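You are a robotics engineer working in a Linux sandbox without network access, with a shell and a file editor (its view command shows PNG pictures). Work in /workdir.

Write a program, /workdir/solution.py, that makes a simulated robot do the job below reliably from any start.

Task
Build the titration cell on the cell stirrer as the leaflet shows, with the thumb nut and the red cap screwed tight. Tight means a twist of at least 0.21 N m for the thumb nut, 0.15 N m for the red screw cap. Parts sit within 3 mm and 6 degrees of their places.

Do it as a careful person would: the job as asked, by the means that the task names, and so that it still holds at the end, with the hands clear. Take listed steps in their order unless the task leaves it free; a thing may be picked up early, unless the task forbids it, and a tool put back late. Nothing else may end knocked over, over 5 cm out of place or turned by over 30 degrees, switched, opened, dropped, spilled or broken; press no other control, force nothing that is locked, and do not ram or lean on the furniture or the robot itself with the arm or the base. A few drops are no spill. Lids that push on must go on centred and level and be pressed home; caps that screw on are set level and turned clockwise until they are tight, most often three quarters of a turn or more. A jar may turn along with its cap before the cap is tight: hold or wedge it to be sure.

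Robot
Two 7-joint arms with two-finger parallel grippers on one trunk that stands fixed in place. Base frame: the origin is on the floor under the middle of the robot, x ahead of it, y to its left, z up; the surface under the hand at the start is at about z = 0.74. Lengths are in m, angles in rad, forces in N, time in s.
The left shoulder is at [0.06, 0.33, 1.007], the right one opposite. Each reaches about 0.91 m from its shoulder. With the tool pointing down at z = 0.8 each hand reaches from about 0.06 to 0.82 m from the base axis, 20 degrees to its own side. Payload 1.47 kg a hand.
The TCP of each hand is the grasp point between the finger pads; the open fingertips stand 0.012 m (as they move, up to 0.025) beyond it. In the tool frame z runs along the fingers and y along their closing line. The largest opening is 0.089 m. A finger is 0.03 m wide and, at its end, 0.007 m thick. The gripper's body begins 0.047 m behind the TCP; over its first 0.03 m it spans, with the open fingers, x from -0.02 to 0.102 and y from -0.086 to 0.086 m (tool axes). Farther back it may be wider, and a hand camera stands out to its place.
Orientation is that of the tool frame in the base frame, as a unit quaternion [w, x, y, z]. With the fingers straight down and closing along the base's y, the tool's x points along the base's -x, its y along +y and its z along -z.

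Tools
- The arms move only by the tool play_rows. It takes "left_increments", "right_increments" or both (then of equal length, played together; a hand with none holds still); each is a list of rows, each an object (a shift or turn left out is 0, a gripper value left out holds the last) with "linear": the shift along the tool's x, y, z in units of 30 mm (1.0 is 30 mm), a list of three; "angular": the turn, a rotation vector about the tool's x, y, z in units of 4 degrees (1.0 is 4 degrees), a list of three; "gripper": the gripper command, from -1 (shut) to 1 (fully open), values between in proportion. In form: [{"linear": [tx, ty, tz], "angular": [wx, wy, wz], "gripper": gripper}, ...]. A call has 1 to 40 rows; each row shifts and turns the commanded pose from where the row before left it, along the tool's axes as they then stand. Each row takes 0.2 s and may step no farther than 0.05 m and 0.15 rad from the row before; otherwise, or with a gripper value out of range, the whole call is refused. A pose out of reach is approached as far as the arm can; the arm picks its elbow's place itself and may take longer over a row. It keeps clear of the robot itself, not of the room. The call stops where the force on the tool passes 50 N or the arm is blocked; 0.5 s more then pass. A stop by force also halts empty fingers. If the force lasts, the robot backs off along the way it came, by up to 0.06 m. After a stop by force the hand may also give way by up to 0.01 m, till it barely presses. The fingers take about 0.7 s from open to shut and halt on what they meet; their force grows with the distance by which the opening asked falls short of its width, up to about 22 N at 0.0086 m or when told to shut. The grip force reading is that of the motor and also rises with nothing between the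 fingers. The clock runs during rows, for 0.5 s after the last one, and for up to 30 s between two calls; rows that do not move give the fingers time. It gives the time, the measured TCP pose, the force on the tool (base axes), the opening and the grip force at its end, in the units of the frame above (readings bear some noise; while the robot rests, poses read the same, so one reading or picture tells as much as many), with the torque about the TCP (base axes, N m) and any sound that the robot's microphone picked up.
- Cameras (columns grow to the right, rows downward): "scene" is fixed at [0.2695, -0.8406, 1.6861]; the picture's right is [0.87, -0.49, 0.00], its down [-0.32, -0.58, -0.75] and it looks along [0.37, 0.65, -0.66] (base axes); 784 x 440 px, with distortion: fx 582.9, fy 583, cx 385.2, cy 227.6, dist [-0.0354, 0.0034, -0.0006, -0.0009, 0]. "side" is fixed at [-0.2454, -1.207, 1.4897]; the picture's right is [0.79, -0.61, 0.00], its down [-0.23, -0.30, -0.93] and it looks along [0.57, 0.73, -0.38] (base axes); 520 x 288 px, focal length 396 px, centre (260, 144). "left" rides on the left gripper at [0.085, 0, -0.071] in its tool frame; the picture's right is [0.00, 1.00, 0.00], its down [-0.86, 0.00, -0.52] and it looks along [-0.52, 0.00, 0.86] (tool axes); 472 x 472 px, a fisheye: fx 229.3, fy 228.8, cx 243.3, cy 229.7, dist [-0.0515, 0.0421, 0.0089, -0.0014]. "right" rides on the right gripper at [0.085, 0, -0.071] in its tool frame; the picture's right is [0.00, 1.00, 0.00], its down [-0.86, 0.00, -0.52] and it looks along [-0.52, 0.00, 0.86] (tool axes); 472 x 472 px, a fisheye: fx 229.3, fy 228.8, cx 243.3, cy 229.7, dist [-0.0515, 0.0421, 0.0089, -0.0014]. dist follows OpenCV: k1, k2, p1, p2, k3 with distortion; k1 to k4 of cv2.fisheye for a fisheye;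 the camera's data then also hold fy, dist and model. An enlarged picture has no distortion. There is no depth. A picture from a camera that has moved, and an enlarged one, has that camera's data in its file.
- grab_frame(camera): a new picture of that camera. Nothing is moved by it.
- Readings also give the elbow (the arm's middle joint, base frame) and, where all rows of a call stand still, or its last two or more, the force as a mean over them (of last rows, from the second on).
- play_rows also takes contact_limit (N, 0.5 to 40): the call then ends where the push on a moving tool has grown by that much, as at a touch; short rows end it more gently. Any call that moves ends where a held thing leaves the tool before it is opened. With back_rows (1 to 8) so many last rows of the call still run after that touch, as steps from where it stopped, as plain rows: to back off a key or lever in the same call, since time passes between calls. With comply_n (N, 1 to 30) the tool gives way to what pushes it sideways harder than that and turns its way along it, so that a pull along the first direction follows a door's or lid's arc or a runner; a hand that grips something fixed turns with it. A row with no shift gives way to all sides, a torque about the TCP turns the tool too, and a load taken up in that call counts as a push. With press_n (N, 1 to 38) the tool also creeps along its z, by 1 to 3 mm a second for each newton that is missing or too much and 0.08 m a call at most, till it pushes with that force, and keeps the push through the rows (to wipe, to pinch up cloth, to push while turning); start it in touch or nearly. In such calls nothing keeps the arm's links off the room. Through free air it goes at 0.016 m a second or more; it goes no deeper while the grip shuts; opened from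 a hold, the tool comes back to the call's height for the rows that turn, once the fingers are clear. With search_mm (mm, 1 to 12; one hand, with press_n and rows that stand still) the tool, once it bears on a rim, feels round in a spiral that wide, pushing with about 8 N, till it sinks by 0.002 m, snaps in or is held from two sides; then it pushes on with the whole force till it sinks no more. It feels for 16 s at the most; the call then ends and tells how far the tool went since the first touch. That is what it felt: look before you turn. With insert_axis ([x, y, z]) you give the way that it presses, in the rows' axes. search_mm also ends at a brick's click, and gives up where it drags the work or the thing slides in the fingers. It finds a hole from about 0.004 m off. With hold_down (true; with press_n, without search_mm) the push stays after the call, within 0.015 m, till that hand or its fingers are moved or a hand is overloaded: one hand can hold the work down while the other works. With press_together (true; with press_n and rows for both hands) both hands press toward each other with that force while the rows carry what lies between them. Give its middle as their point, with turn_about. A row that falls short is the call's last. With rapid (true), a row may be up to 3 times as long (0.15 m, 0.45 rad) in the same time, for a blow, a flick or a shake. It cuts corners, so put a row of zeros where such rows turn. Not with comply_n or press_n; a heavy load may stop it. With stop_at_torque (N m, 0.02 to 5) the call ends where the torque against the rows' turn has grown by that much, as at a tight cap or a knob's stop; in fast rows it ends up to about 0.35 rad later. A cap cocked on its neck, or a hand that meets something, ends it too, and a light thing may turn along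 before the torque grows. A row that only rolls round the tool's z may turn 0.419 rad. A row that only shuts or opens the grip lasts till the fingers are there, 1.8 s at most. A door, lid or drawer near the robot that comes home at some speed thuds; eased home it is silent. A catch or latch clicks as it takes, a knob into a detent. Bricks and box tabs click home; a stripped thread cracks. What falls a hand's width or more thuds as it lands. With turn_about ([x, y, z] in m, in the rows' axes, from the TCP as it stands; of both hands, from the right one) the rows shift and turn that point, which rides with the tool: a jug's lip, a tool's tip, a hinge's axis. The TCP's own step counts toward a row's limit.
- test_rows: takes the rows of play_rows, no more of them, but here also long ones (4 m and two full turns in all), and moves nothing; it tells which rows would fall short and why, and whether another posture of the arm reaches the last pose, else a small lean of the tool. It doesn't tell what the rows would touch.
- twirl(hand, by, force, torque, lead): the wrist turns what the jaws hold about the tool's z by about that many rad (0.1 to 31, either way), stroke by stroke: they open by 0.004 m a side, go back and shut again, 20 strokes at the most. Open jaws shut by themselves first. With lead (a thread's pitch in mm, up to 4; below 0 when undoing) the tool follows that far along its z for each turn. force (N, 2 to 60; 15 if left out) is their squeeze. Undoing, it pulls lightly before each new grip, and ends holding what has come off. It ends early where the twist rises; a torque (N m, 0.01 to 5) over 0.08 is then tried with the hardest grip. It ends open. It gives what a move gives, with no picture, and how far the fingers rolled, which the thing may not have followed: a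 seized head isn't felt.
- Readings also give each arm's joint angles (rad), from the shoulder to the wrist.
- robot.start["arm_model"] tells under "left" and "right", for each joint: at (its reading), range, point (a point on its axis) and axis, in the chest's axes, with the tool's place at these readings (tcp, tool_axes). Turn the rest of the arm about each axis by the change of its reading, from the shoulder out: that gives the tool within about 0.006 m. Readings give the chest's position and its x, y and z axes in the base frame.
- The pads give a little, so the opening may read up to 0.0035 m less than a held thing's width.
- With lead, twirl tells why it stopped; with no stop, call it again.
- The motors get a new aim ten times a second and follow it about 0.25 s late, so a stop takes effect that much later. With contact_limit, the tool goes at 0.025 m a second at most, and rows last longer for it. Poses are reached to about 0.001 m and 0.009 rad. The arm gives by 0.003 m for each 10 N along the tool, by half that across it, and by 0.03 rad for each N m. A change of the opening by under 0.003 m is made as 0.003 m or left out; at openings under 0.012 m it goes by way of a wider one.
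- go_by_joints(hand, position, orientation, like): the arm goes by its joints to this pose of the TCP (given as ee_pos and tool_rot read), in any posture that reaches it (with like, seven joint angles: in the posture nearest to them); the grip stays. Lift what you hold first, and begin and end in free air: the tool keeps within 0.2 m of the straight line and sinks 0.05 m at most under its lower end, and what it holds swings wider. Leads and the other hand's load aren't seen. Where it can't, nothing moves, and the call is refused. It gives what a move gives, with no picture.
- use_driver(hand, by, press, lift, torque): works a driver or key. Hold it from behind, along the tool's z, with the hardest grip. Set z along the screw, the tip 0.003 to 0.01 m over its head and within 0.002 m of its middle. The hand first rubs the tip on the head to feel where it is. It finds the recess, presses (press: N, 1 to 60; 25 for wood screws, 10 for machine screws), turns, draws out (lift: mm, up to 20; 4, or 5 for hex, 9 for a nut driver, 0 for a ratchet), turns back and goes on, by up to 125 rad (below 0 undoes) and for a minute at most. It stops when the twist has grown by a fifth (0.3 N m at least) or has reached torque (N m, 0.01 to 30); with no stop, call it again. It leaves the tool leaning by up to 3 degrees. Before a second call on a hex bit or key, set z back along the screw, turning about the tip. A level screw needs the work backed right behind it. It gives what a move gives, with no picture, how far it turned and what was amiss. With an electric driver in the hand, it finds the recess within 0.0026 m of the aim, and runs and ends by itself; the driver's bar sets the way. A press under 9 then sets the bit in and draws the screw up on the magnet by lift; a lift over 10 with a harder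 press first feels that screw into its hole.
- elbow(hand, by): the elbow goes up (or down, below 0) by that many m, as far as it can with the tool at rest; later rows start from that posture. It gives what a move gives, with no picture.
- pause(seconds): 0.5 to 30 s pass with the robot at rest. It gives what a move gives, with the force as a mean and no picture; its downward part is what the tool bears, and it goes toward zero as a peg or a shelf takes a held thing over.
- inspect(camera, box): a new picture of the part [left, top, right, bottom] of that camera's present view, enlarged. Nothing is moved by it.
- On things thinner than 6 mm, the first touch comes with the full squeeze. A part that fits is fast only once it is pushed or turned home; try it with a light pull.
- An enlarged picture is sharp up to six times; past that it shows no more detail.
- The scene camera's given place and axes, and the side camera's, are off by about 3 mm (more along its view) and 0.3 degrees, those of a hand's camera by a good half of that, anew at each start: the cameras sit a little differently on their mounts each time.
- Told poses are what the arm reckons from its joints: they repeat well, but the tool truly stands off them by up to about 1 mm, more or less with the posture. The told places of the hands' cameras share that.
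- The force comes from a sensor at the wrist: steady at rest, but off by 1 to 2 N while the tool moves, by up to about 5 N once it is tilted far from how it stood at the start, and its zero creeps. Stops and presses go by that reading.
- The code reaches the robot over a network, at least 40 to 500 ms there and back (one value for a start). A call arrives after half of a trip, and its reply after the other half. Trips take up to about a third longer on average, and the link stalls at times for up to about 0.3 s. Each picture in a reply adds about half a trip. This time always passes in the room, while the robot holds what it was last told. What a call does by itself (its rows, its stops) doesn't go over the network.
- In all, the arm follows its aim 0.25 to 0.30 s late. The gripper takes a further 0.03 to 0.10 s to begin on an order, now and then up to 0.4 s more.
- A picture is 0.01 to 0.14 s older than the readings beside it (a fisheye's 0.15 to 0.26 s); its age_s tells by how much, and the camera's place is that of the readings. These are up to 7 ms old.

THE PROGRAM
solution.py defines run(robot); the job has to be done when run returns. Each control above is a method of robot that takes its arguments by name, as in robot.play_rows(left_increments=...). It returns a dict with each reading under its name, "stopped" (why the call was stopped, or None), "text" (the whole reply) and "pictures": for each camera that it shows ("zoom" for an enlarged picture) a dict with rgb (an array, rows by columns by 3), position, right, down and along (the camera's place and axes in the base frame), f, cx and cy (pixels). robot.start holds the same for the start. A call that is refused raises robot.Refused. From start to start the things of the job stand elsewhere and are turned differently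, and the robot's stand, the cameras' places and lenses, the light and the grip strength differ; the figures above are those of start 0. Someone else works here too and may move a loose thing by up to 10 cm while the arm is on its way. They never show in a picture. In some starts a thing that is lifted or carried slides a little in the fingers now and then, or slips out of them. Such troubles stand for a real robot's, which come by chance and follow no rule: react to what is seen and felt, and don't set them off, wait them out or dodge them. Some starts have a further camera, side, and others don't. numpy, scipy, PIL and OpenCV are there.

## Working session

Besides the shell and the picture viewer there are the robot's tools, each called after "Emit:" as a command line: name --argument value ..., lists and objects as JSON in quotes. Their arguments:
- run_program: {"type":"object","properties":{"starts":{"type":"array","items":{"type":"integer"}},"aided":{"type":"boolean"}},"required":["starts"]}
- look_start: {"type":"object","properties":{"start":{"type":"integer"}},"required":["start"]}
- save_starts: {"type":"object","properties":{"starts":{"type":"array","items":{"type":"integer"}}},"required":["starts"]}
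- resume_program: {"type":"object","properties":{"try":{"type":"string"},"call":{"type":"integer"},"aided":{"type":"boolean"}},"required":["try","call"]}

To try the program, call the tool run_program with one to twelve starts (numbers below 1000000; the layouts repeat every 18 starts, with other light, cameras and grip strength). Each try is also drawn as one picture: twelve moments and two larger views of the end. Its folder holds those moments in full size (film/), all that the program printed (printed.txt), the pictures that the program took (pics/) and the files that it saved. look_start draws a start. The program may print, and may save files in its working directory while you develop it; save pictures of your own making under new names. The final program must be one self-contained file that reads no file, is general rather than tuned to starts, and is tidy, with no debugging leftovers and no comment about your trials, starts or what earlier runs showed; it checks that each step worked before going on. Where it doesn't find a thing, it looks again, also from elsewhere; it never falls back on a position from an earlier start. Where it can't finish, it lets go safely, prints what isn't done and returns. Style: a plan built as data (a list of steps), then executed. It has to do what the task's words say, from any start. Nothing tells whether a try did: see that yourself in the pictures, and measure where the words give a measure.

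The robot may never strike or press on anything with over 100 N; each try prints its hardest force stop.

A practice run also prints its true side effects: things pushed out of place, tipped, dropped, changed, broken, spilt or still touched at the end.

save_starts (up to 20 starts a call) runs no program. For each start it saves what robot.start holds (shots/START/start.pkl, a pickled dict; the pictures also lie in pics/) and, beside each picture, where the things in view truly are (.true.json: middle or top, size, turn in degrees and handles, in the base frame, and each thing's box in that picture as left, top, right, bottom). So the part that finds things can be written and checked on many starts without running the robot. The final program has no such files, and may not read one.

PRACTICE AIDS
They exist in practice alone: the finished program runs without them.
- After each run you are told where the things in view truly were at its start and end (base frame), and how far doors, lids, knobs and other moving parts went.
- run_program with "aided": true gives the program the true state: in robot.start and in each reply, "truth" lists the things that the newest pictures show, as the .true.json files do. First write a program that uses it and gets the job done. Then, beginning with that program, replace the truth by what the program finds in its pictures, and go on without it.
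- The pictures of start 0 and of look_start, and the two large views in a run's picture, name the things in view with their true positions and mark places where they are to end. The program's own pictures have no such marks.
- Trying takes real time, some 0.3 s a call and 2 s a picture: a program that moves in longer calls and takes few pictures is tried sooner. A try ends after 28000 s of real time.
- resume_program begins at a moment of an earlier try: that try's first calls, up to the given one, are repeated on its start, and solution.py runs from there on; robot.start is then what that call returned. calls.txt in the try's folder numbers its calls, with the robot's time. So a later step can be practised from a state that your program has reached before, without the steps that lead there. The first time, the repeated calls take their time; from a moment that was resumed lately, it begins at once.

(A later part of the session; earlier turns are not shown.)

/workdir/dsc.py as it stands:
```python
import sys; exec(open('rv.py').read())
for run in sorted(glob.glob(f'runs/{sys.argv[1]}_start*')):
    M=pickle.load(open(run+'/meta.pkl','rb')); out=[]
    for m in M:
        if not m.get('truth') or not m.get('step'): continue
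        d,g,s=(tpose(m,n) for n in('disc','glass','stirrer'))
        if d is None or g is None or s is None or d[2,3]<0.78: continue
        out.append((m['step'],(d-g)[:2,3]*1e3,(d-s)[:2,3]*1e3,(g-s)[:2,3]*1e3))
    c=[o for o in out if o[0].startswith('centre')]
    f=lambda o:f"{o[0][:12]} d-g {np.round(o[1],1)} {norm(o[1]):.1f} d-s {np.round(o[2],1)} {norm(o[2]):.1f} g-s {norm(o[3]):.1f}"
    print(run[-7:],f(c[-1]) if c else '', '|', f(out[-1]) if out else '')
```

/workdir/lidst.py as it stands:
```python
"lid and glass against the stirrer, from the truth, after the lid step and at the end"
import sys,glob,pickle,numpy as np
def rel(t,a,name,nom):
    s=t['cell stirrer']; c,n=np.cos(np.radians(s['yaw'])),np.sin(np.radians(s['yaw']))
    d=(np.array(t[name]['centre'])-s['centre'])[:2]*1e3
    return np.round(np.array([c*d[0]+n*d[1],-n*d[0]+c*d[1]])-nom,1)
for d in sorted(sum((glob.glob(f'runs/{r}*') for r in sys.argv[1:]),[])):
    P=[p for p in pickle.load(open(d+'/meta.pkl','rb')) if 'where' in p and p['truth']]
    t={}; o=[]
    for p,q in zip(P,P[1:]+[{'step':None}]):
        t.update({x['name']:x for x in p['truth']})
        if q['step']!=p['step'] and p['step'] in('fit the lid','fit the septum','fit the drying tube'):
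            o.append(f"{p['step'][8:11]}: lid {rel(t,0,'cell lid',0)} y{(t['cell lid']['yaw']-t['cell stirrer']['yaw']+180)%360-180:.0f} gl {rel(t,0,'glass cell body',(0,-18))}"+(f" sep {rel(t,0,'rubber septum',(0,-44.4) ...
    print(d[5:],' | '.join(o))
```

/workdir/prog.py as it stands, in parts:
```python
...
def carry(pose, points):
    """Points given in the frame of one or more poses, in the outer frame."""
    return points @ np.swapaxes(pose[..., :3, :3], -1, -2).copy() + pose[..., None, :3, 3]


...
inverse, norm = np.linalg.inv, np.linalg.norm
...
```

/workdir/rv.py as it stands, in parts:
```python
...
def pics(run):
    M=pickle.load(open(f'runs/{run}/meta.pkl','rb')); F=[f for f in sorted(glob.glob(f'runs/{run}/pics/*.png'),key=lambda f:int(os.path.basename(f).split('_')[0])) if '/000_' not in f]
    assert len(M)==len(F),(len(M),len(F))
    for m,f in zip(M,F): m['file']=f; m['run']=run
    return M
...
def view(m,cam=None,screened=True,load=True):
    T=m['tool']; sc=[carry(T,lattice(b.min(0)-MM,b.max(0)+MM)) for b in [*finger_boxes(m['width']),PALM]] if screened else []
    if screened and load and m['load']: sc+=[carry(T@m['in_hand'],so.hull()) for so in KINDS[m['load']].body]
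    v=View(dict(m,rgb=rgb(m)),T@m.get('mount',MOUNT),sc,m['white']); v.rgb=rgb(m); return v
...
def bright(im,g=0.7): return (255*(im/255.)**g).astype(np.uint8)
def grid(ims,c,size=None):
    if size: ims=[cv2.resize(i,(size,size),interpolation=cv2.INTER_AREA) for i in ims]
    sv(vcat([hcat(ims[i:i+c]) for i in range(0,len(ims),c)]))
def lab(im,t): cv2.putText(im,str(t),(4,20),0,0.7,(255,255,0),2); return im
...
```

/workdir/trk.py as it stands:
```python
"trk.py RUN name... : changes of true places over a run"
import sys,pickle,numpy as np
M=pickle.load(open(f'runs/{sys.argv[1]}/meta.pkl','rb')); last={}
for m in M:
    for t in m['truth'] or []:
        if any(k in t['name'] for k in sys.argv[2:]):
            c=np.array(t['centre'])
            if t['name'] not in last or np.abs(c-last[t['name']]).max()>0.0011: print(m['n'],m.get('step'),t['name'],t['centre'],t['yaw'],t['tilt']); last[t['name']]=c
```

Emit:
run_program --starts '[124,125,126,127,128,129,131,132,135,138,141,153]' --aided true

```text
start 124: the program ran to its end; ended at 1107 s after 603 calls; force stops 0; side effects: none; picture: runs/058_start124/film.png
truly, at the start (base frame, m): cell stirrer middle [0.472, -0.07, 0.831], turned 12.0 degrees; glass cell body middle [0.68, 0.037, 0.79], turned 56.0 degrees; stirring disc middle [0.504, 0.277, 0.745], turned 154.0 degrees; cell lid middle [0.77, 0.244, 0.76], turned -46.0 degrees; rubber septum middle [0.593, -0.233, 0.774], turned -116.0 degrees; wide joint sleeve middle [0.646, -0.125, 0.772], turned -116.0 degrees; narrow joint sleeve middle [0.628, -0.161, 0.772], turned -116.0 degrees; narrow joint sleeve middle [0.611, -0.197, 0.772], turned -116.0 degrees; generator electrode middle [0.718, -0.06, 0.785], turned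 140.0 degrees; orange drying tube middle [0.675, -0.184, 0.793], turned -116.0 degrees; black indicator electrode middle [0.657, -0.22, 0.796], turned -116.0 degrees; gas inlet tube middle [0.64, -0.256, 0.794], turned -116.0 degrees; thumb nut middle [0.48, 0.158, 0.748], turned -129.0 degrees; red screw cap middle [0.55, 0.087, 0.751], turned -140.0 degrees; electrode holder middle [0.643, -0.191, 0.757], turned -116.0 degrees; turntable knob middle [0.55, -0.445, 0.748], turned 90.0 degrees
truly, at the end (base frame, m): cell stirrer middle [0.472, -0.07, 0.831], turned 13.0 degrees; glass cell body middle [0.476, -0.088, 0.832], turned 39.0 degrees; stirring disc middle [0.475, -0.087, 0.791], turned -72.0 degrees; cell lid middle [0.472, -0.071, 0.896], turned 12.0 degrees; rubber septum middle [0.481, -0.114, 0.917], turned -106.0 degrees; wide joint sleeve middle [0.472, -0.068, 0.893], turned -40.0 degrees; narrow joint sleeve middle [0.452, -0.096, 0.893], turned 167.0 degrees; narrow joint sleeve middle [0.501, -0.085, 0.893], turned -172.0 degrees; generator electrode middle [0.472, -0.067, 0.884], turned -140.0 degrees; orange drying tube middle [0.472, -0.067, 0.948], turned -94.0 degrees; black indicator electrode middle [0.452, -0.096, 0.891], turned 156.0 degrees; gas inlet tube middle [0.502, -0.085, 0.889], turned -73.0 degrees; thumb nut middle [0.461, -0.022, 0.918], turned -155.0 degrees; red screw cap middle [0.481, -0.114, 0.916], turned 12.0 degrees

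start 125: the program ran to its end; ended at 1028 s after 630 calls; force stops 0; side effects: none; picture: runs/058_start125/film.png
truly, at the start (base frame, m): cell stirrer middle [0.647, -0.106, 0.831], turned -91.0 degrees; glass cell body middle [0.442, -0.021, 0.79], turned -156.0 degrees; stirring disc middle [0.539, 0.343, 0.745], turned 113.0 degrees; cell lid middle [0.625, 0.136, 0.76], turned -124.0 degrees; rubber septum middle [0.569, -0.329, 0.774], turned -90.0 degrees; wide joint sleeve middle [0.569, -0.209, 0.772], turned -90.0 degrees; narrow joint sleeve middle [0.569, -0.249, 0.772], turned -90.0 degrees; narrow joint sleeve middle [0.569, -0.289, 0.772], turned -90.0 degrees; generator electrode middle [0.526, -0.104, 0.785], turned -153.0 degrees; orange drying tube middle [0.621, -0.249, 0.793], turned -90.0 degrees; black indicator electrode middle [0.621, -0.289, 0.796], turned -90.0 degrees; gas inlet tube middle [0.621, -0.329, 0.794], turned -90.0 degrees; thumb nut middle [0.377, 0.099, 0.748], turned 134.0 degrees; red screw cap middle [0.491, -0.23, 0.751], turned 48.0 degrees; electrode holder middle [0.595, -0.269, 0.757], turned -90.0 degrees; turntable knob middle [0.5, -0.545, 0.748], turned 90.0 degrees
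truly, at the end (base frame, m): cell stirrer middle [0.647, -0.106, 0.831], turned -91.0 degrees; glass cell body middle [0.629, -0.106, 0.832], turned 173.0 degrees; stirring disc middle [0.629, -0.106, 0.791], turned 135.0 degrees; cell lid middle [0.647, -0.105, 0.896], turned -91.0 degrees; rubber septum middle [0.602, -0.104, 0.917], turned -71.0 degrees; wide joint sleeve middle [0.65, -0.105, 0.893], turned -102.0 degrees; narrow joint sleeve middle [0.628, -0.079, 0.893], turned 19.0 degrees; narrow joint sleeve middle [0.627, -0.13, 0.893], turned 89.0 degrees; generator electrode middle [0.65, -0.105, 0.884], turned 76.0 degrees; orange drying tube middle [0.65, -0.105, 0.948], turned -82.0 degrees; black indicator electrode middle [0.629, -0.079, 0.891], turned -131.0 degrees; gas inlet tube middle [0.627, -0.131, 0.889], turned -141.0 degrees; thumb nut middle [0.697, -0.107, 0.918], turned 84.0 degrees; red screw cap middle [0.603, -0.104, 0.916], turned -135.0 degrees

start 126: the program ran to its end; ended at 986 s after 616 calls; force stops 0; side effects: none; picture: runs/058_start126/film.png
truly, at the start (base frame, m): cell stirrer middle [0.643, 0.005, 0.831], turned -179.0 degrees; glass cell body middle [0.781, 0.189, 0.79], turned 23.0 degrees; stirring disc middle [0.586, -0.212, 0.745], turned -86.0 degrees; cell lid middle [0.62, 0.265, 0.76], turned 141.0 degrees; rubber septum middle [0.726, -0.309, 0.774], turned -73.0 degrees; wide joint sleeve middle [0.69, -0.195, 0.772], turned -73.0 degrees; narrow joint sleeve middle [0.702, -0.233, 0.772], turned -73.0 degrees; narrow joint sleeve middle [0.714, -0.271, 0.772], turned -73.0 degrees; generator electrode middle [0.742, -0.029, 0.785], turned -32.0 degrees; orange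 drying tube middle [0.751, -0.217, 0.793], turned -73.0 degrees; black indicator electrode middle [0.763, -0.256, 0.796], turned -73.0 degrees; gas inlet tube middle [0.775, -0.294, 0.794], turned -73.0 degrees; thumb nut middle [0.538, 0.07, 0.748], turned 145.0 degrees; red screw cap middle [0.546, -0.006, 0.751], turned -146.0 degrees; brass spacer middle [0.54, -0.605, 0.748], turned 90.0 degrees; brass spacer middle [0.54, -0.655, 0.748], turned 90.0 degrees
truly, at the end (base frame, m): cell stirrer middle [0.643, 0.005, 0.831], turned -179.0 degrees; glass cell body middle [0.643, 0.023, 0.832], turned -18.0 degrees; stirring disc middle [0.643, 0.021, 0.791], turned -74.0 degrees; cell lid middle [0.643, 0.005, 0.896], turned -179.0 degrees; rubber septum middle [0.643, 0.049, 0.917], turned -44.0 degrees; wide joint sleeve middle [0.643, 0.002, 0.893], turned 36.0 degrees; narrow joint sleeve middle [0.669, 0.025, 0.893], turned -99.0 degrees; narrow joint sleeve middle [0.618, 0.025, 0.893], turned -23.0 degrees; generator electrode middle [0.644, 0.003, 0.884], turned -3.0 degrees; orange drying tube middle [0.643, 0.003, 0.948], turned -53.0 degrees; black indicator electrode middle [0.669, 0.025, 0.891], turned -163.0 degrees; gas inlet tube middle [0.618, 0.025, 0.889], turned 32.0 degrees; thumb nut middle [0.644, -0.045, 0.918], turned 55.0 degrees; red screw cap middle [0.642, 0.049, 0.916], turned 111.0 degrees

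start 127: the program ran to its end; ended at 926 s after 578 calls; force stops 0; side effects: none; picture: runs/058_start127/film.png
truly, at the start (base frame, m): cell stirrer middle [0.66, -0.01, 0.831], turned 168.0 degrees; glass cell body middle [0.456, 0.172, 0.79], turned -45.0 degrees; stirring disc middle [0.685, 0.284, 0.745], turned 0.0 degrees; cell lid middle [0.597, 0.15, 0.76], turned -77.0 degrees; rubber septum middle [0.585, -0.275, 0.774], turned -105.0 degrees; wide joint sleeve middle [0.617, -0.159, 0.772], turned -105.0 degrees; narrow joint sleeve middle [0.606, -0.198, 0.772], turned -105.0 degrees; narrow joint sleeve middle [0.596, -0.236, 0.772], turned -105.0 degrees; generator electrode middle [0.491, -0.212, 0.785], turned 41.0 degrees; orange drying tube middle [0.657, -0.211, 0.793], turned -105.0 degrees; black indicator electrode middle [0.646, -0.25, 0.796], turned -105.0 degrees; gas inlet tube middle [0.635, -0.289, 0.794], turned -105.0 degrees; thumb nut middle [0.733, 0.21, 0.748], turned 132.0 degrees; red screw cap middle [0.53, -0.054, 0.751], turned 21.0 degrees; electrode holder middle [0.626, -0.224, 0.757], turned -105.0 degrees
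truly, at the end (base frame, m): cell stirrer middle [0.66, -0.01, 0.831], turned 168.0 degrees; glass cell body middle [0.663, 0.008, 0.832], turned -57.0 degrees; stirring disc middle [0.663, 0.007, 0.791], turned -33.0 degrees; cell lid middle [0.66, -0.009, 0.896], turned 168.0 degrees; rubber septum middle [0.669, 0.034, 0.917], turned -85.0 degrees; wide joint sleeve middle [0.66, -0.012, 0.893], turned 21.0 degrees; narrow joint sleeve middle [0.69, 0.005, 0.893], turned -111.0 degrees; narrow joint sleeve middle [0.64, 0.016, 0.893], turned -90.0 degrees; generator electrode middle [0.66, -0.012, 0.884], turned 127.0 degrees; orange drying tube middle [0.66, -0.012, 0.948], turned -89.0 degrees; black indicator electrode middle [0.69, 0.005, 0.891], turned -119.0 degrees; gas inlet tube middle [0.64, 0.016, 0.889], turned -79.0 degrees; thumb nut middle [0.649, -0.058, 0.918], turned 91.0 degrees; red screw cap middle [0.669, 0.034, 0.916], turned -153.0 degrees

start 128: the program ran to its end; ended at 880 s after 563 calls; force stops 0; side effects: none; picture: runs/058_start128/film.png
truly, at the start (base frame, m): cell stirrer middle [0.597, 0.02, 0.831], turned -106.0 degrees; glass cell body middle [0.441, 0.115, 0.79], turned 175.0 degrees; stirring disc middle [0.523, -0.131, 0.745], turned -29.0 degrees; cell lid middle [0.661, 0.195, 0.76], turned -76.0 degrees; rubber septum middle [0.638, -0.289, 0.774], turned -77.0 degrees; wide joint sleeve middle [0.61, -0.172, 0.772], turned -77.0 degrees; narrow joint sleeve middle [0.619, -0.211, 0.772], turned -77.0 degrees; narrow joint sleeve middle [0.629, -0.25, 0.772], turned -77.0 degrees; generator electrode middle [0.678, -0.12, 0.785], turned 57.0 degrees; orange drying tube middle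 [0.67, -0.199, 0.793], turned -77.0 degrees; black indicator electrode middle [0.679, -0.238, 0.796], turned -77.0 degrees; gas inlet tube middle [0.688, -0.277, 0.794], turned -77.0 degrees; thumb nut middle [0.547, -0.188, 0.748], turned -61.0 degrees; red screw cap middle [0.382, -0.087, 0.751], turned -180.0 degrees; electrode holder middle [0.649, -0.225, 0.757], turned -77.0 degrees; turntable knob middle [0.5, -0.495, 0.748], turned 90.0 degrees
truly, at the end (base frame, m): cell stirrer middle [0.598, 0.02, 0.831], turned -106.0 degrees; glass cell body middle [0.58, 0.026, 0.832], turned 179.0 degrees; stirring disc middle [0.58, 0.026, 0.791], turned -3.0 degrees; cell lid middle [0.598, 0.02, 0.896], turned -106.0 degrees; rubber septum middle [0.555, 0.033, 0.917], turned -52.0 degrees; wide joint sleeve middle [0.601, 0.019, 0.893], turned -113.0 degrees; narrow joint sleeve middle [0.586, 0.051, 0.893], turned 7.0 degrees; narrow joint sleeve middle [0.571, 0.002, 0.893], turned 27.0 degrees; generator electrode middle [0.602, 0.019, 0.884], turned 20.0 degrees; orange drying tube middle [0.601, 0.019, 0.948], turned -53.0 degrees; black indicator electrode middle [0.587, 0.051, 0.891], turned 37.0 degrees; gas inlet tube middle [0.571, 0.002, 0.889], turned -143.0 degrees; thumb nut middle [0.646, 0.007, 0.918], turned -64.0 degrees; red screw cap middle [0.555, 0.033, 0.916], turned -16.0 degrees

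start 129: the program ran to its end; ended at 1008 s after 647 calls; force stops 0; side effects: none; picture: runs/058_start129/film.png
truly, at the start (base frame, m): cell stirrer middle [0.712, -0.02, 0.831], turned -91.0 degrees; glass cell body middle [0.624, 0.164, 0.79], turned -164.0 degrees; stirring disc middle [0.528, -0.098, 0.745], turned 179.0 degrees; cell lid middle [0.557, 0.308, 0.76], turned 8.0 degrees; rubber septum middle [0.7, -0.291, 0.774], turned -72.0 degrees; wide joint sleeve middle [0.664, -0.176, 0.772], turned -72.0 degrees; narrow joint sleeve middle [0.676, -0.215, 0.772], turned -72.0 degrees; narrow joint sleeve middle [0.688, -0.253, 0.772], turned -72.0 degrees; generator electrode middle [0.516, -0.038, 0.785], turned 20.0 degrees; orange drying tube middle [0.726, -0.199, 0.793], turned -72.0 degrees; black indicator electrode middle [0.738, -0.237, 0.796], turned -72.0 degrees; gas inlet tube middle [0.75, -0.275, 0.794], turned -72.0 degrees; thumb nut middle [0.77, 0.193, 0.748], turned -149.0 degrees; red screw cap middle [0.588, 0.069, 0.751], turned 31.0 degrees; electrode holder middle [0.707, -0.226, 0.757], turned -72.0 degrees
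truly, at the end (base frame, m): cell stirrer middle [0.712, -0.02, 0.831], turned -90.0 degrees; glass cell body middle [0.694, -0.02, 0.832], turned -174.0 degrees; stirring disc middle [0.695, -0.021, 0.791], turned -139.0 degrees; cell lid middle [0.713, -0.021, 0.896], turned -90.0 degrees; rubber septum middle [0.668, -0.021, 0.917], turned -50.0 degrees; wide joint sleeve middle [0.716, -0.021, 0.893], turned -92.0 degrees; narrow joint sleeve middle [0.693, 0.005, 0.893], turned -45.0 degrees; narrow joint sleeve middle [0.693, -0.046, 0.893], turned -111.0 degrees; generator electrode middle [0.716, -0.021, 0.884], turned -42.0 degrees; orange drying tube middle [0.716, -0.021, 0.948], turned -53.0 degrees; black indicator electrode middle [0.693, 0.005, 0.891], turned 36.0 degrees; gas inlet tube middle [0.693, -0.046, 0.889], turned -104.0 degrees; thumb nut middle [0.762, -0.021, 0.918], turned -160.0 degrees; red screw cap middle [0.668, -0.021, 0.916], turned -175.0 degrees
T 180 the fingers did not close on the lid

start 131: the program ran to its end; ended at 1015 s after 591 calls; force stops 0; side effects: none; picture: runs/058_start131/film.png
truly, at the start (base frame, m): cell stirrer middle [0.663, -0.089, 0.831], turned -84.0 degrees; glass cell body middle [0.577, 0.042, 0.79], turned 14.0 degrees; stirring disc middle [0.481, -0.179, 0.745], turned 103.0 degrees; cell lid middle [0.724, 0.242, 0.76], turned -141.0 degrees; rubber septum middle [0.652, -0.314, 0.774], turned -95.0 degrees; wide joint sleeve middle [0.662, -0.195, 0.772], turned -95.0 degrees; narrow joint sleeve middle [0.658, -0.235, 0.772], turned -95.0 degrees; narrow joint sleeve middle [0.655, -0.275, 0.772], turned -95.0 degrees; generator electrode middle [0.611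, 0.145, 0.785], turned -158.0 degrees; orange drying tube middle [0.71, -0.239, 0.793], turned -95.0 degrees; black indicator electrode middle [0.707, -0.279, 0.796], turned -95.0 degrees; gas inlet tube middle [0.704, -0.319, 0.794], turned -95.0 degrees; thumb nut middle [0.552, 0.152, 0.748], turned -27.0 degrees; red screw cap middle [0.403, -0.084, 0.751], turned -175.0 degrees; brass spacer middle [0.54, -0.605, 0.748], turned 90.0 degrees; brass spacer middle [0.54, -0.655, 0.748], turned 90.0 degrees
truly, at the end (base frame, m): cell stirrer middle [0.663, -0.089, 0.831], turned -85.0 degrees; glass cell body middle [0.646, -0.091, 0.832], turned -10.0 degrees; stirring disc middle [0.646, -0.09, 0.791], turned -60.0 degrees; cell lid middle [0.662, -0.088, 0.896], turned -85.0 degrees; rubber septum middle [0.618, -0.092, 0.917], turned -71.0 degrees; wide joint sleeve middle [0.665, -0.088, 0.893], turned -70.0 degrees; narrow joint sleeve middle [0.64, -0.064, 0.893], turned -109.0 degrees; narrow joint sleeve middle [0.645, -0.116, 0.893], turned 90.0 degrees; generator electrode middle [0.666, -0.088, 0.884], turned 167.0 degrees; orange drying tube middle [0.666, -0.088, 0.948], turned -80.0 degrees; black indicator electrode middle [0.641, -0.064, 0.891], turned -119.0 degrees; gas inlet tube middle [0.645, -0.115, 0.889], turned -140.0 degrees; thumb nut middle [0.713, -0.084, 0.918], turned -60.0 degrees; red screw cap middle [0.618, -0.092, 0.916], turned -23.0 degrees

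start 132: the program ran to its end; ended at 901 s after 554 calls; force stops 0; side effects: none; picture: runs/058_start132/film.png
truly, at the start (base frame, m): cell stirrer middle [0.668, -0.079, 0.831], turned -100.0 degrees; glass cell body middle [0.689, 0.082, 0.79], turned -12.0 degrees; stirring disc middle [0.539, 0.111, 0.745], turned 141.0 degrees; cell lid middle [0.574, 0.307, 0.76], turned 45.0 degrees; rubber septum middle [0.615, -0.315, 0.774], turned -98.0 degrees; wide joint sleeve middle [0.631, -0.196, 0.772], turned -98.0 degrees; narrow joint sleeve middle [0.626, -0.236, 0.772], turned -98.0 degrees; narrow joint sleeve middle [0.621, -0.276, 0.772], turned -98.0 degrees; generator electrode middle [0.47, -0.275, 0.785], turned 90.0 degrees; orange drying tube middle [0.678, -0.243, 0.793], turned -98.0 degrees; black indicator electrode middle [0.672, -0.282, 0.796], turned -98.0 degrees; gas inlet tube middle [0.667, -0.322, 0.794], turned -98.0 degrees; thumb nut middle [0.507, 0.196, 0.748], turned 178.0 degrees; red screw cap middle [0.486, -0.207, 0.751], turned -174.0 degrees; electrode holder middle [0.649, -0.259, 0.757], turned -98.0 degrees
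truly, at the end (base frame, m): cell stirrer middle [0.668, -0.079, 0.831], turned -101.0 degrees; glass cell body middle [0.65, -0.076, 0.832], turned -23.0 degrees; stirring disc middle [0.651, -0.075, 0.791], turned 136.0 degrees; cell lid middle [0.668, -0.079, 0.896], turned -100.0 degrees; rubber septum middle [0.624, -0.071, 0.917], turned -79.0 degrees; wide joint sleeve middle [0.671, -0.079, 0.893], turned -118.0 degrees; narrow joint sleeve middle [0.653, -0.05, 0.893], turned 20.0 degrees; narrow joint sleeve middle [0.644, -0.1, 0.893], turned 84.0 degrees; generator electrode middle [0.671, -0.079, 0.884], turned 70.0 degrees; orange drying tube middle [0.671, -0.079, 0.948], turned -88.0 degrees; black indicator electrode middle [0.653, -0.049, 0.891], turned -138.0 degrees; gas inlet tube middle [0.644, -0.1, 0.889], turned 22.0 degrees; thumb nut middle [0.717, -0.088, 0.918], turned 133.0 degrees; red screw cap middle [0.624, -0.071, 0.916], turned -25.0 degrees

start 135: the program ran to its end; ended at 1071 s after 631 calls; force stops 0; side effects: none; picture: runs/058_start135/film.png
truly, at the start (base frame, m): cell stirrer middle [0.583, 0.09, 0.831], turned 161.0 degrees; glass cell body middle [0.378, 0.037, 0.79], turned 12.0 degrees; stirring disc middle [0.667, -0.077, 0.745], turned -43.0 degrees; cell lid middle [0.765, 0.276, 0.76], turned 66.0 degrees; rubber septum middle [0.516, -0.287, 0.774], turned -99.0 degrees; wide joint sleeve middle [0.536, -0.168, 0.772], turned -99.0 degrees; narrow joint sleeve middle [0.529, -0.208, 0.772], turned -99.0 degrees; narrow joint sleeve middle [0.523, -0.247, 0.772], turned -99.0 degrees; generator electrode middle [0.563, -0.356, 0.785], turned -42.0 degrees; orange drying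 tube middle [0.581, -0.216, 0.793], turned -99.0 degrees; black indicator electrode middle [0.574, -0.255, 0.796], turned -99.0 degrees; gas inlet tube middle [0.568, -0.295, 0.794], turned -99.0 degrees; thumb nut middle [0.543, 0.252, 0.748], turned -164.0 degrees; red screw cap middle [0.654, -0.316, 0.751], turned -18.0 degrees; electrode holder middle [0.552, -0.232, 0.757], turned -99.0 degrees; cell leaflet middle [0.846, -0.154, 0.873], turned -89.0 degrees
truly, at the end (base frame, m): cell stirrer middle [0.583, 0.09, 0.831], turned 161.0 degrees; glass cell body middle [0.589, 0.105, 0.832], turned 84.0 degrees; stirring disc middle [0.589, 0.107, 0.791], turned -28.0 degrees; cell lid middle [0.584, 0.09, 0.896], turned 160.0 degrees; rubber septum middle [0.599, 0.132, 0.917], turned -39.0 degrees; wide joint sleeve middle [0.583, 0.087, 0.893], turned -134.0 degrees; narrow joint sleeve middle [0.615, 0.1, 0.893], turned -96.0 degrees; narrow joint sleeve middle [0.567, 0.118, 0.893], turned -96.0 degrees; generator electrode middle [0.583, 0.087, 0.884], turned 28.0 degrees; orange drying tube middle [0.583, 0.087, 0.948], turned -70.0 degrees; black indicator electrode middle [0.615, 0.099, 0.891], turned -120.0 degrees; gas inlet tube middle [0.568, 0.118, 0.889], turned -71.0 degrees; thumb nut middle [0.567, 0.042, 0.918], turned 158.0 degrees; red screw cap middle [0.599, 0.131, 0.916], turned 175.0 degrees
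T 370 the fingers did not close on the red cap

start 138: the program ran to its end; ended at 1203 s after 591 calls; force stops 0; side effects: none; picture: runs/058_start138/film.png
truly, at the start (base frame, m): cell stirrer middle [0.636, -0.063, 0.831], turned 137.0 degrees; glass cell body middle [0.431, 0.089, 0.79], turned 115.0 degrees; stirring disc middle [0.468, -0.122, 0.745], turned 168.0 degrees; cell lid middle [0.575, 0.166, 0.76], turned -12.0 degrees; rubber septum middle [0.596, -0.359, 0.774], turned -93.0 degrees; wide joint sleeve middle [0.602, -0.239, 0.772], turned -93.0 degrees; narrow joint sleeve middle [0.6, -0.279, 0.772], turned -93.0 degrees; narrow joint sleeve middle [0.598, -0.319, 0.772], turned -93.0 degrees; generator electrode middle [0.619, 0.061, 0.785], turned -113.0 degrees; orange drying tube middle [0.652, -0.282, 0.793], turned -93.0 degrees; black indicator electrode middle [0.65, -0.322, 0.796], turned -93.0 degrees; gas inlet tube middle [0.648, -0.361, 0.794], turned -93.0 degrees; thumb nut middle [0.49, -0.011, 0.748], turned -137.0 degrees; red screw cap middle [0.454, -0.282, 0.751], turned -96.0 degrees; electrode holder middle [0.625, -0.3, 0.757], turned -93.0 degrees
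truly, at the end (base frame, m): cell stirrer middle [0.636, -0.062, 0.831], turned 137.0 degrees; glass cell body middle [0.649, -0.049, 0.832], turned 92.0 degrees; stirring disc middle [0.649, -0.049, 0.791], turned 159.0 degrees; cell lid middle [0.637, -0.063, 0.896], turned 136.0 degrees; rubber septum middle [0.667, -0.031, 0.917], turned -68.0 degrees; wide joint sleeve middle [0.635, -0.064, 0.893], turned -63.0 degrees; narrow joint sleeve middle [0.669, -0.066, 0.893], turned -27.0 degrees; narrow joint sleeve middle [0.633, -0.031, 0.893], turned -95.0 degrees; generator electrode middle [0.634, -0.064, 0.884], turned -52.0 degrees; orange drying tube middle [0.635, -0.064, 0.948], turned -69.0 degrees; black indicator electrode middle [0.67, -0.065, 0.891], turned 71.0 degrees; gas inlet tube middle [0.634, -0.031, 0.889], turned -93.0 degrees; thumb nut middle [0.602, -0.099, 0.918], turned -170.0 degrees; red screw cap middle [0.668, -0.031, 0.916], turned 97.0 degrees

start 141: the program ran to its end; ended at 1124 s after 634 calls; force stops 0; side effects: none; picture: runs/058_start141/film.png
truly, at the start (base frame, m): cell stirrer middle [0.734, 0.158, 0.831], turned -109.0 degrees; glass cell body middle [0.571, 0.126, 0.79], turned 130.0 degrees; stirring disc middle [0.555, 0.015, 0.745], turned -60.0 degrees; cell lid middle [0.747, 0.328, 0.76], turned 147.0 degrees; rubber septum middle [0.659, -0.266, 0.774], turned -72.0 degrees; wide joint sleeve middle [0.622, -0.152, 0.772], turned -72.0 degrees; narrow joint sleeve middle [0.634, -0.19, 0.772], turned -72.0 degrees; narrow joint sleeve middle [0.647, -0.228, 0.772], turned -72.0 degrees; generator electrode middle [0.649, 0.019, 0.785], turned 33.0 degrees; orange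 drying tube middle [0.684, -0.174, 0.793], turned -72.0 degrees; black indicator electrode middle [0.696, -0.213, 0.796], turned -72.0 degrees; gas inlet tube middle [0.708, -0.251, 0.794], turned -72.0 degrees; thumb nut middle [0.759, 0.039, 0.748], turned 120.0 degrees; red screw cap middle [0.659, -0.046, 0.751], turned -160.0 degrees; electrode holder middle [0.665, -0.201, 0.757], turned -72.0 degrees
truly, at the end (base frame, m): cell stirrer middle [0.734, 0.157, 0.831], turned -109.0 degrees; glass cell body middle [0.718, 0.164, 0.832], turned 140.0 degrees; stirring disc middle [0.717, 0.164, 0.791], turned -39.0 degrees; cell lid middle [0.734, 0.158, 0.896], turned -110.0 degrees; rubber septum middle [0.693, 0.173, 0.917], turned -83.0 degrees; wide joint sleeve middle [0.737, 0.156, 0.893], turned -55.0 degrees; narrow joint sleeve middle [0.725, 0.189, 0.893], turned 4.0 degrees; narrow joint sleeve middle [0.707, 0.141, 0.893], turned -103.0 degrees; generator electrode middle [0.737, 0.156, 0.884], turned 40.0 degrees; orange drying tube middle [0.737, 0.156, 0.948], turned -46.0 degrees; black indicator electrode middle [0.725, 0.189, 0.891], turned 15.0 degrees; gas inlet tube middle [0.707, 0.141, 0.889], turned -54.0 degrees; thumb nut middle [0.782, 0.141, 0.918], turned 118.0 degrees; red screw cap middle [0.693, 0.173, 0.916], turned 58.0 degrees

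start 153: the program ran to its end; ended at 1056 s after 640 calls; force stops 0; side effects: none; picture: runs/058_start153/film.png
truly, at the start (base frame, m): cell stirrer middle [0.583, 0.09, 0.831], turned 161.0 degrees; glass cell body middle [0.378, 0.037, 0.79], turned 12.0 degrees; stirring disc middle [0.667, -0.077, 0.745], turned -43.0 degrees; cell lid middle [0.765, 0.276, 0.76], turned 66.0 degrees; rubber septum middle [0.516, -0.287, 0.774], turned -99.0 degrees; wide joint sleeve middle [0.536, -0.168, 0.772], turned -99.0 degrees; narrow joint sleeve middle [0.529, -0.208, 0.772], turned -99.0 degrees; narrow joint sleeve middle [0.523, -0.247, 0.772], turned -99.0 degrees; generator electrode middle [0.563, -0.356, 0.785], turned -42.0 degrees; orange drying tube middle [0.581, -0.216, 0.793], turned -99.0 degrees; black indicator electrode middle [0.574, -0.255, 0.796], turned -99.0 degrees; gas inlet tube middle [0.568, -0.295, 0.794], turned -99.0 degrees; thumb nut middle [0.543, 0.252, 0.748], turned -164.0 degrees; red screw cap middle [0.654, -0.316, 0.751], turned -18.0 degrees; electrode holder middle [0.552, -0.232, 0.757], turned -99.0 degrees; cell leaflet middle [0.846, -0.154, 0.873], turned -89.0 degrees
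truly, at the end (base frame, m): cell stirrer middle [0.583, 0.09, 0.831], turned 160.0 degrees; glass cell body middle [0.589, 0.108, 0.832], turned 82.0 degrees; stirring disc middle [0.589, 0.107, 0.791], turned 111.0 degrees; cell lid middle [0.584, 0.09, 0.896], turned 160.0 degrees; rubber septum middle [0.598, 0.132, 0.917], turned -39.0 degrees; wide joint sleeve middle [0.583, 0.087, 0.893], turned -158.0 degrees; narrow joint sleeve middle [0.615, 0.1, 0.893], turned -99.0 degrees; narrow joint sleeve middle [0.567, 0.118, 0.893], turned -93.0 degrees; generator electrode middle [0.583, 0.087, 0.884], turned 30.0 degrees; orange drying tube middle [0.583, 0.087, 0.948], turned -69.0 degrees; black indicator electrode middle [0.615, 0.1, 0.891], turned -89.0 degrees; gas inlet tube middle [0.567, 0.118, 0.889], turned -69.0 degrees; thumb nut middle [0.566, 0.042, 0.918], turned 154.0 degrees; red screw cap middle [0.598, 0.131, 0.916], turned 162.0 degrees
```

```bash
cd /workdir; cp -r src src_bak_0920; python ev.py 058 | grep -v '^#' | cut -c1-140; python dsc.py 058 | cut -c1-130; python lidst.py 058 | cut -c1-190; python trk.py 058_start135 "cell body" | tail -5
```

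```text
   567 fit the generator c hold [-0.0, -1.4, 5.0] tilt 1
   > 573 lower short 5.5 True
   > 73 search glass 0.90 moved [78.0, 11.0] cpu 0.2 err [-0.3, 0.6, 0.0] tilt 0
   > SEEK glass [859.7, 200.6, 740.0] err [-0.3, 0.6, 0.0] tilt 0
   171 t feel fit the thumb nut c
   !! TROUBLE 180 the fingers did not close on the lid
   > 185 search lid 0.64 moved [-58.0, 34.0] cpu 0.1 err [-0.6, -0.6, -0.0] tilt 0 yaw 0.7
   400 t feel fit the right sleev
   444 fit the wide sleeve hold [0.1, 0.1, -2.9] tilt 0
   78 fit the glass call  hold [-0.1, 0.2, 3.0] tilt 0
   82 t1 feel fit the glass call
   > 84 lower short 1.8 True
   !! TROUBLE 370 the fingers did not close on the red cap
   > 375 search red cap 0.75 moved [4.0, -57.0] cpu 0.0 err [0.4, -0.1, 0.0] tilt 0
   100 fit the disc call 8 hold [1.1, 0.6, 2.3] tilt 0
   331 t feel fit the septum call
   458 t feel fit the left sleeve
   174 hold lid was [1.0, 1.5, 0.1] tilt 0/0 yaw 0.6 fit 0.38 [0.9, 1.0, -0.2] tilt 0/0 yaw -0.0 head 80 w 17.6
   520 fit the wide sleeve hold [-0.2, 2.0, 0.2] tilt 0
tart124 centre the d d-g [-1.  1.] 1.4 d-s [-0.7  0.6] 1.0 g-s 0.5 | fit the dryi d-g [-1.  1.] 1.4 d-s [-1.   0.5] 1.2 g-s 0.5
tart125 centre the d d-g [1. 0.] 1.0 d-s [-0.  -0.3] 0.3 g-s 1.1 | fit the dryi d-g [0. 0.] 0.0 d-s [-0.  -0.3] 0.3 g-s 0.3
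tart126 centre the d d-g [ 1. -2.] 2.2 d-s [ 0.3 -2. ] 2.0 g-s 0.7 | fit the dryi d-g [ 0. -2.] 2.0 d-s [ 0.3 -2. ] 2.0 g-s 0.3
tart127 centre the d d-g [0. 0.] 0.0 d-s [-0.7  0.4] 0.8 g-s 0.8 | fit the dryi d-g [ 0. -1.] 1.0 d-s [-0.7 -0.6] 1.0 g-s 0.8
tart128 centre the d d-g [0. 0.] 0.0 d-s [0.3 1. ] 1.1 g-s 1.1 | fit the dryi d-g [0. 0.] 0.0 d-s [-0.7  1. ] 1.3 g-s 1.3
tart129 centre the d d-g [ 0. -1.] 1.0 d-s [-0.  -0.3] 0.3 g-s 0.7 | fit the dryi d-g [ 1. -1.] 1.4 d-s [ 1. -1.] 1.4 g-s 0.0
tart131 centre the d d-g [1. 0.] 1.0 d-s [0.9 0.9] 1.3 g-s 0.9 | fit the dryi d-g [0. 1.] 1.0 d-s [0.9 0.6] 1.1 g-s 1.0
tart132 centre the d d-g [0. 1.] 1.0 d-s [-0.3  0.9] 0.9 g-s 0.3 | fit the dryi d-g [1. 1.] 1.4 d-s [0.7 0.6] 0.9 g-s 0.5
tart135 centre the d d-g [0. 2.] 2.0 d-s [ 0.1 -0. ] 0.1 g-s 2.0 | fit the dryi d-g [0. 2.] 2.0 d-s [ 0.1 -0. ] 0.1 g-s 2.0
tart138 centre the d d-g [-1.  1.] 1.4 d-s [-0.3  1.8] 1.9 g-s 1.1 | fit the dryi d-g [0. 0.] 0.0 d-s [ 0.7 -0.2] 0.7 g-s 0.7
tart141 centre the d d-g [-1.  0.] 1.0 d-s [-1.   0.1] 1.0 g-s 0.1 | fit the dryi d-g [-1.  0.] 1.0 d-s [0.  1.1] 1.1 g-s 1.5
tart153 centre the d d-g [ 0. -1.] 1.0 d-s [ 0.1 -0. ] 0.1 g-s 1.0 | fit the dryi d-g [ 0. -1.] 1.0 d-s [-0.2  0.1] 0.2 g-s 1.1
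058_start124 lid: lid [-0.2 -1. ] y0 gl [ 0.2 -0.4] | sep: lid [-0.2 -1. ] y-1 gl [-0.2 -0.4] sep [-0.2 -0.7] | dry: lid [-0.2 -1. ] y-1 gl [-0.2 -0.4] sep [-1.1 -0.5]
058_start125 lid: lid [-1. -0.] y0 gl [ 0.3 -1. ] | sep: lid [-1. -0.] y0 gl [0.3 0. ] sep [-1.2  0.4] | dry: lid [-1. -0.] y0 gl [0.3 0. ] sep [-1.2 -0.6]
058_start126 lid: lid [ 1. -0.] y0 gl [ 0.7 -0. ] | sep: lid [-0.  0.] y0 gl [0.7 1. ] sep [0.2 0.4] | dry: lid [-0.  0.] y0 gl [-0.3  0. ] sep [-0.8  0.4]
058_start127 lid: lid [ 0.2 -1. ] y0 gl [ 0.8 -0.2] | sep: lid [ 0.2 -1. ] y0 gl [ 0.8 -0.2] sep [ 0.3 -0.5] | dry: lid [ 0.2 -1. ] y0 gl [ 0.8 -0.2] sep [ 0.3 -0.5]
058_start128 lid: lid [-0.3  1. ] y0 gl [-1.1  0. ] | sep: lid [1.  0.3] y0 gl [-0.8 -1. ] sep [ 0.3 -0.2] | dry: lid [-0.  0.] y0 gl [-0.8 -1. ] sep [-0.6 -0.5]
058_start129 lid: lid [1. 0.] y1 gl [-0.7 -0. ] | sep: lid [1. 1.] y0 gl [-0. -0.] sep [-0.   0.4] | dry: lid [1. 1.] y0 gl [-0. -0.] sep [1.  0.4]
058_start131 lid: lid [-1.1 -0.9] y-1 gl [-0.9 -0. ] | sep: lid [-1.1 -0.9] y0 gl [0.5 0.9] sep [-0.9 -0.7] | dry: lid [-1.1 -0.9] y0 gl [0.5 0.9] sep [-0.9 -0.7]
058_start132 lid: lid [ 0.2 -1. ] y0 gl [ 0.2 -0.2] | sep: lid [-0.  0.] y1 gl [ 0.5 -0.2] sep [ 0.5 -0.3] | dry: lid [-0.  0.] y1 gl [ 0.5 -0.2] sep [ 0.5 -0.3]
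058_start135 lid: lid [-0.9 -0.3] y-1 gl [-0.8  1.9] | sep: lid [-0.9 -0.3] y-1 gl [-0.8  1.9] sep [-1.5 -0.5] | dry: lid [-0.9 -0.3] y-1 gl [-0.8  1.9] sep [-1.5 -0.5]
058_start138 lid: lid [-0.7 -0.7] y-1 gl [ 0.  -1.1] | sep: lid [-0.7 -0.7] y0 gl [ 0.4 -1.1] sep [-0.1 -0.2] | dry: lid [-1.4  0. ] y-1 gl [-0.6 -0.4] sep [-1.5  0.6]
058_start141 lid: lid [-0.  0.] y-1 gl [-0.1 -0. ] | sep: lid [-0.9 -0.3] y-1 gl [-1.4  0.6] sep [-1.8  0.4] | dry: lid [-0.9 -0.3] y-1 gl [-1.4  0.6] sep [-1.8  0.4]
058_start153 lid: lid [ 0. -0.] y0 gl [ 0.2 -1. ] | sep: lid [ 0.3 -0.9] y0 gl [ 0.9 -1.9] sep [ 0.6 -1.1] | dry: lid [-0.9 -0.3] y0 gl [ 0.5 -1. ] sep [ 0.3 -0.2]
4 find the kit glass cell body [0.378, 0.037, 0.79] 12.0 0
78 fit the glass glass cell body [0.52, 0.171, 0.896] 82.0 0
88 fit the glass glass cell body [0.589, 0.105, 0.832] 84.0 0
```

```bash
cd /workdir; cat > q6.py <<'E'
from rv import *
runs={}
for r in sorted(glob.glob('runs/05[78]*')+glob.glob('runs/044*')): runs[int(r.split('start')[1])%18]=r[5:]
ims=[]
for L in sorted(runs):
    M=[m for m in pics(runs[L]) if m.get('where') is not None]
    pose=[m for m in M if 'leaflet' in m['where']][0]['where']['leaflet']
    gx,gy=np.meshgrid(np.linspace(-.21,.21,420),np.linspace(.15,-.15,300)); P=carry(pose,np.stack([gx,gy,0*gx],-1).reshape(-1,3))
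    acc=np.zeros((300,420,3)); w=np.zeros((300,420))
    for m in M:
        if 'overlook' not in m['why']: continue
        v=view(m); px=carry(v.lens,P); u=(px[:,0]/px[:,2]).reshape(300,420).astype(np.float32); vv=(px[:,1]/px[:,2]).reshape(300,420).astype(np.float32)
        o=cv2.remap(v.open,u,vv,cv2.INTER_NEAREST)*(px[:,2].reshape(300,420)>0.05)
        res=np.abs(np.gradient(u,axis=1)*np.gradient(vv,axis=0)-np.gradient(u,axis=0)*np.gradient(vv,axis=1))*o
        b=res>w; acc[b]=cv2.remap(v.rgb,u,vv,cv2.INTER_CUBIC)[b]; w[b]=res[b]
    ims.append(lab(acc.astype(np.uint8).copy(),L))
pickle.dump(ims,open('v/leaf.pkl','wb'))
grid(ims[:6],3)
E
python q6.py
```

```text
(no output)
```

View /workdir/v/a.png

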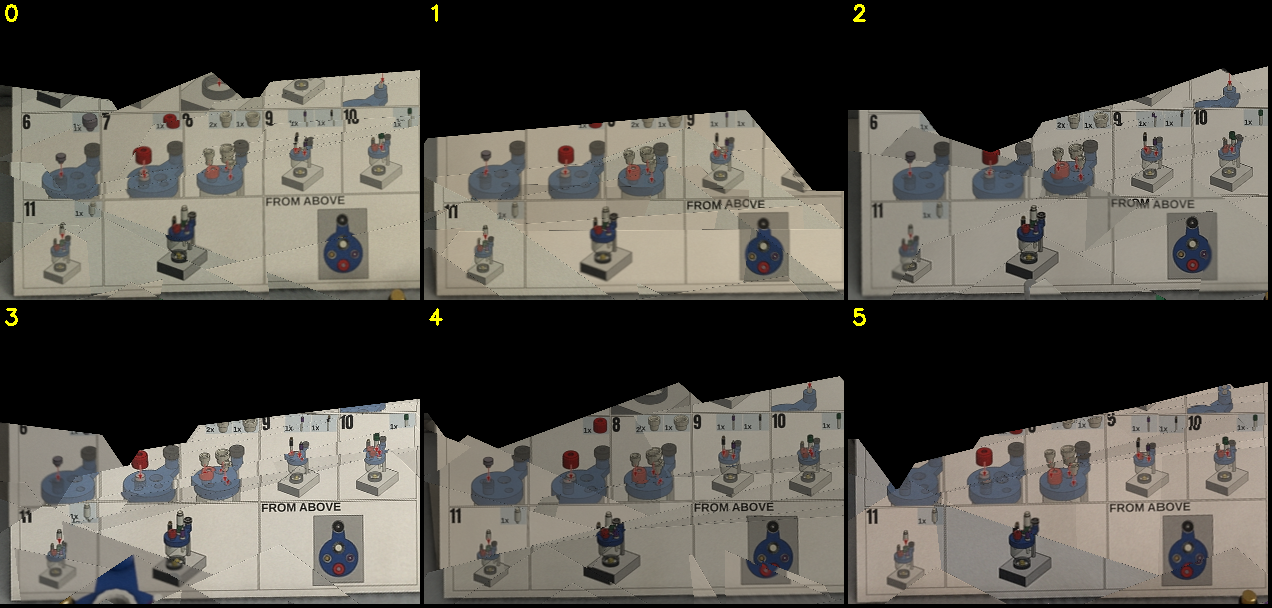

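```bash
cd /workdir; cat > q7.py <<'E'
from rv import *
runs={}
for r in sorted(glob.glob('runs/05[78]*')): runs[int(r.split('start')[1])%18]=r[5:]
ims=[]
for L in sorted(runs):
    M=[m for m in pics(runs[L]) if m.get('where') is not None]
    pose=[m for m in M if 'leaflet' in m['where']][0]['where']['leaflet']
    n=200; gx,gy=np.meshgrid(np.linspace(.09,.17,n),np.linspace(-.06,-.14,n)); P=carry(pose,np.stack([gx,gy,0*gx],-1).reshape(-1,3)); best=(0,np.zeros((n,n,3),np.uint8))
    for m in M:
        v=None; T=m['tool']@m['mount']; lens=np.array([[m['f'],0,m['cx']],[0,m['f'],m['cy']],[0,0,1]])@inverse(T)[:3]
        px=carry(lens,P); u=(px[:,:2]/px[:,2:]).reshape(n,n,2).astype(np.float32); c=u[40:170,40:160]
        if px[:,2].min()<0.05 or c.min()<0 or c.max()>471: continue
        v=view(m); o=cv2.remap(v.open,c[...,0].copy(),c[...,1].copy(),cv2.INTER_NEAREST).mean()
        res=abs(np.cross(u[100,-1]-u[100,0],u[-1,100]-u[0,100]))*(o>0.98)
        if res>best[0]: best=res,cv2.remap(v.rgb,u[...,0].copy(),u[...,1].copy(),cv2.INTER_CUBIC)
    ims.append(lab(bright(best[1]).copy(),L))
grid(ims,6)
E
python q7.py 2>&1 | tail -2
```

```text
/workdir/q7.py:14: DeprecationWarning: Arrays of 2-dimensional vectors are deprecated. Use arrays of 3-dimensional vectors instead. (deprecated in NumPy 2.0)
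  res=abs(np.cross(u[100,-1]-u[100,0],u[-1,100]-u[0,100]))*(o>0.98)
```

View /workdir/v/a.png

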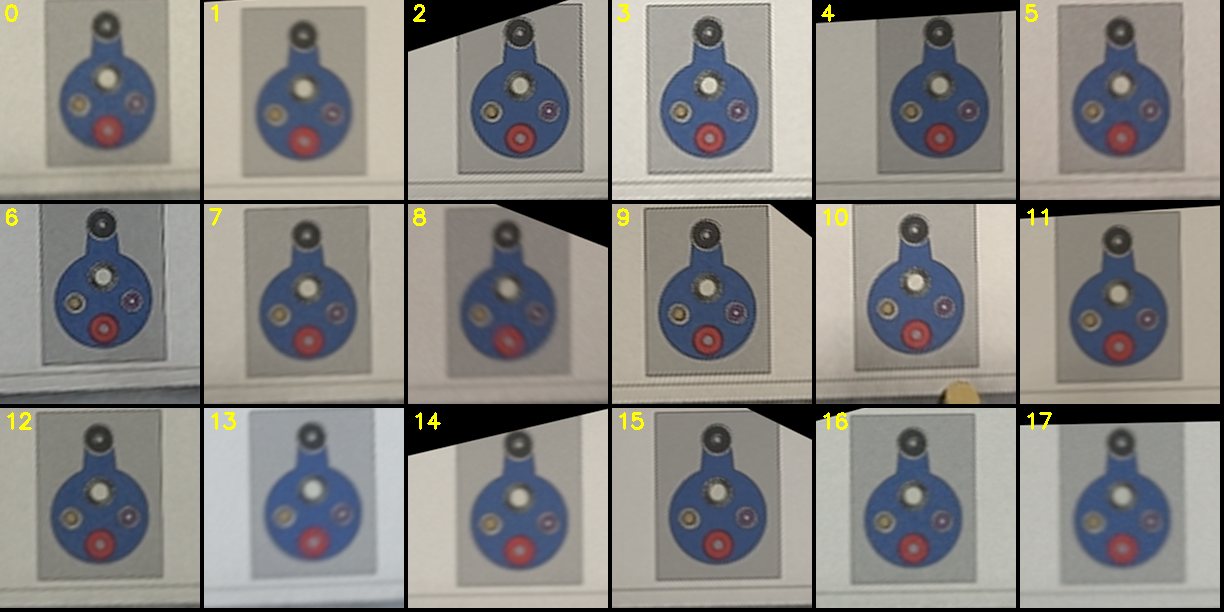

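```bash
cd /workdir && ./mk.sh final && wc -l solution.py && awk 'length>120' solution.py | wc -l && grep -n -i -E "harness|truth|debug|open\(|pickle|start [0-9]|trial" solution.py | head -20; diff -r src src_bak_0920 && echo same; cat mk.sh
```

```text
1642 prog.py
1642 solution.py
0
1020:TRIAL_SPOTS = [spin(2.4 * count)[:3, 0] * np.sqrt(count) * 0.8 * MM for count in range(20)]     # a sunflower spiral
1305:        for spot in TRIAL_SPOTS:
same
#!/bin/bash
cd /workdir; cat src/[a-z]_*.py > prog.py; if [ "$1" = final ]; then cp prog.py solution.py; else cat prog.py harness.py > solution.py; fi; python -c "import ast;ast.parse(open('solution.py').read())"; wc -l prog.py
```

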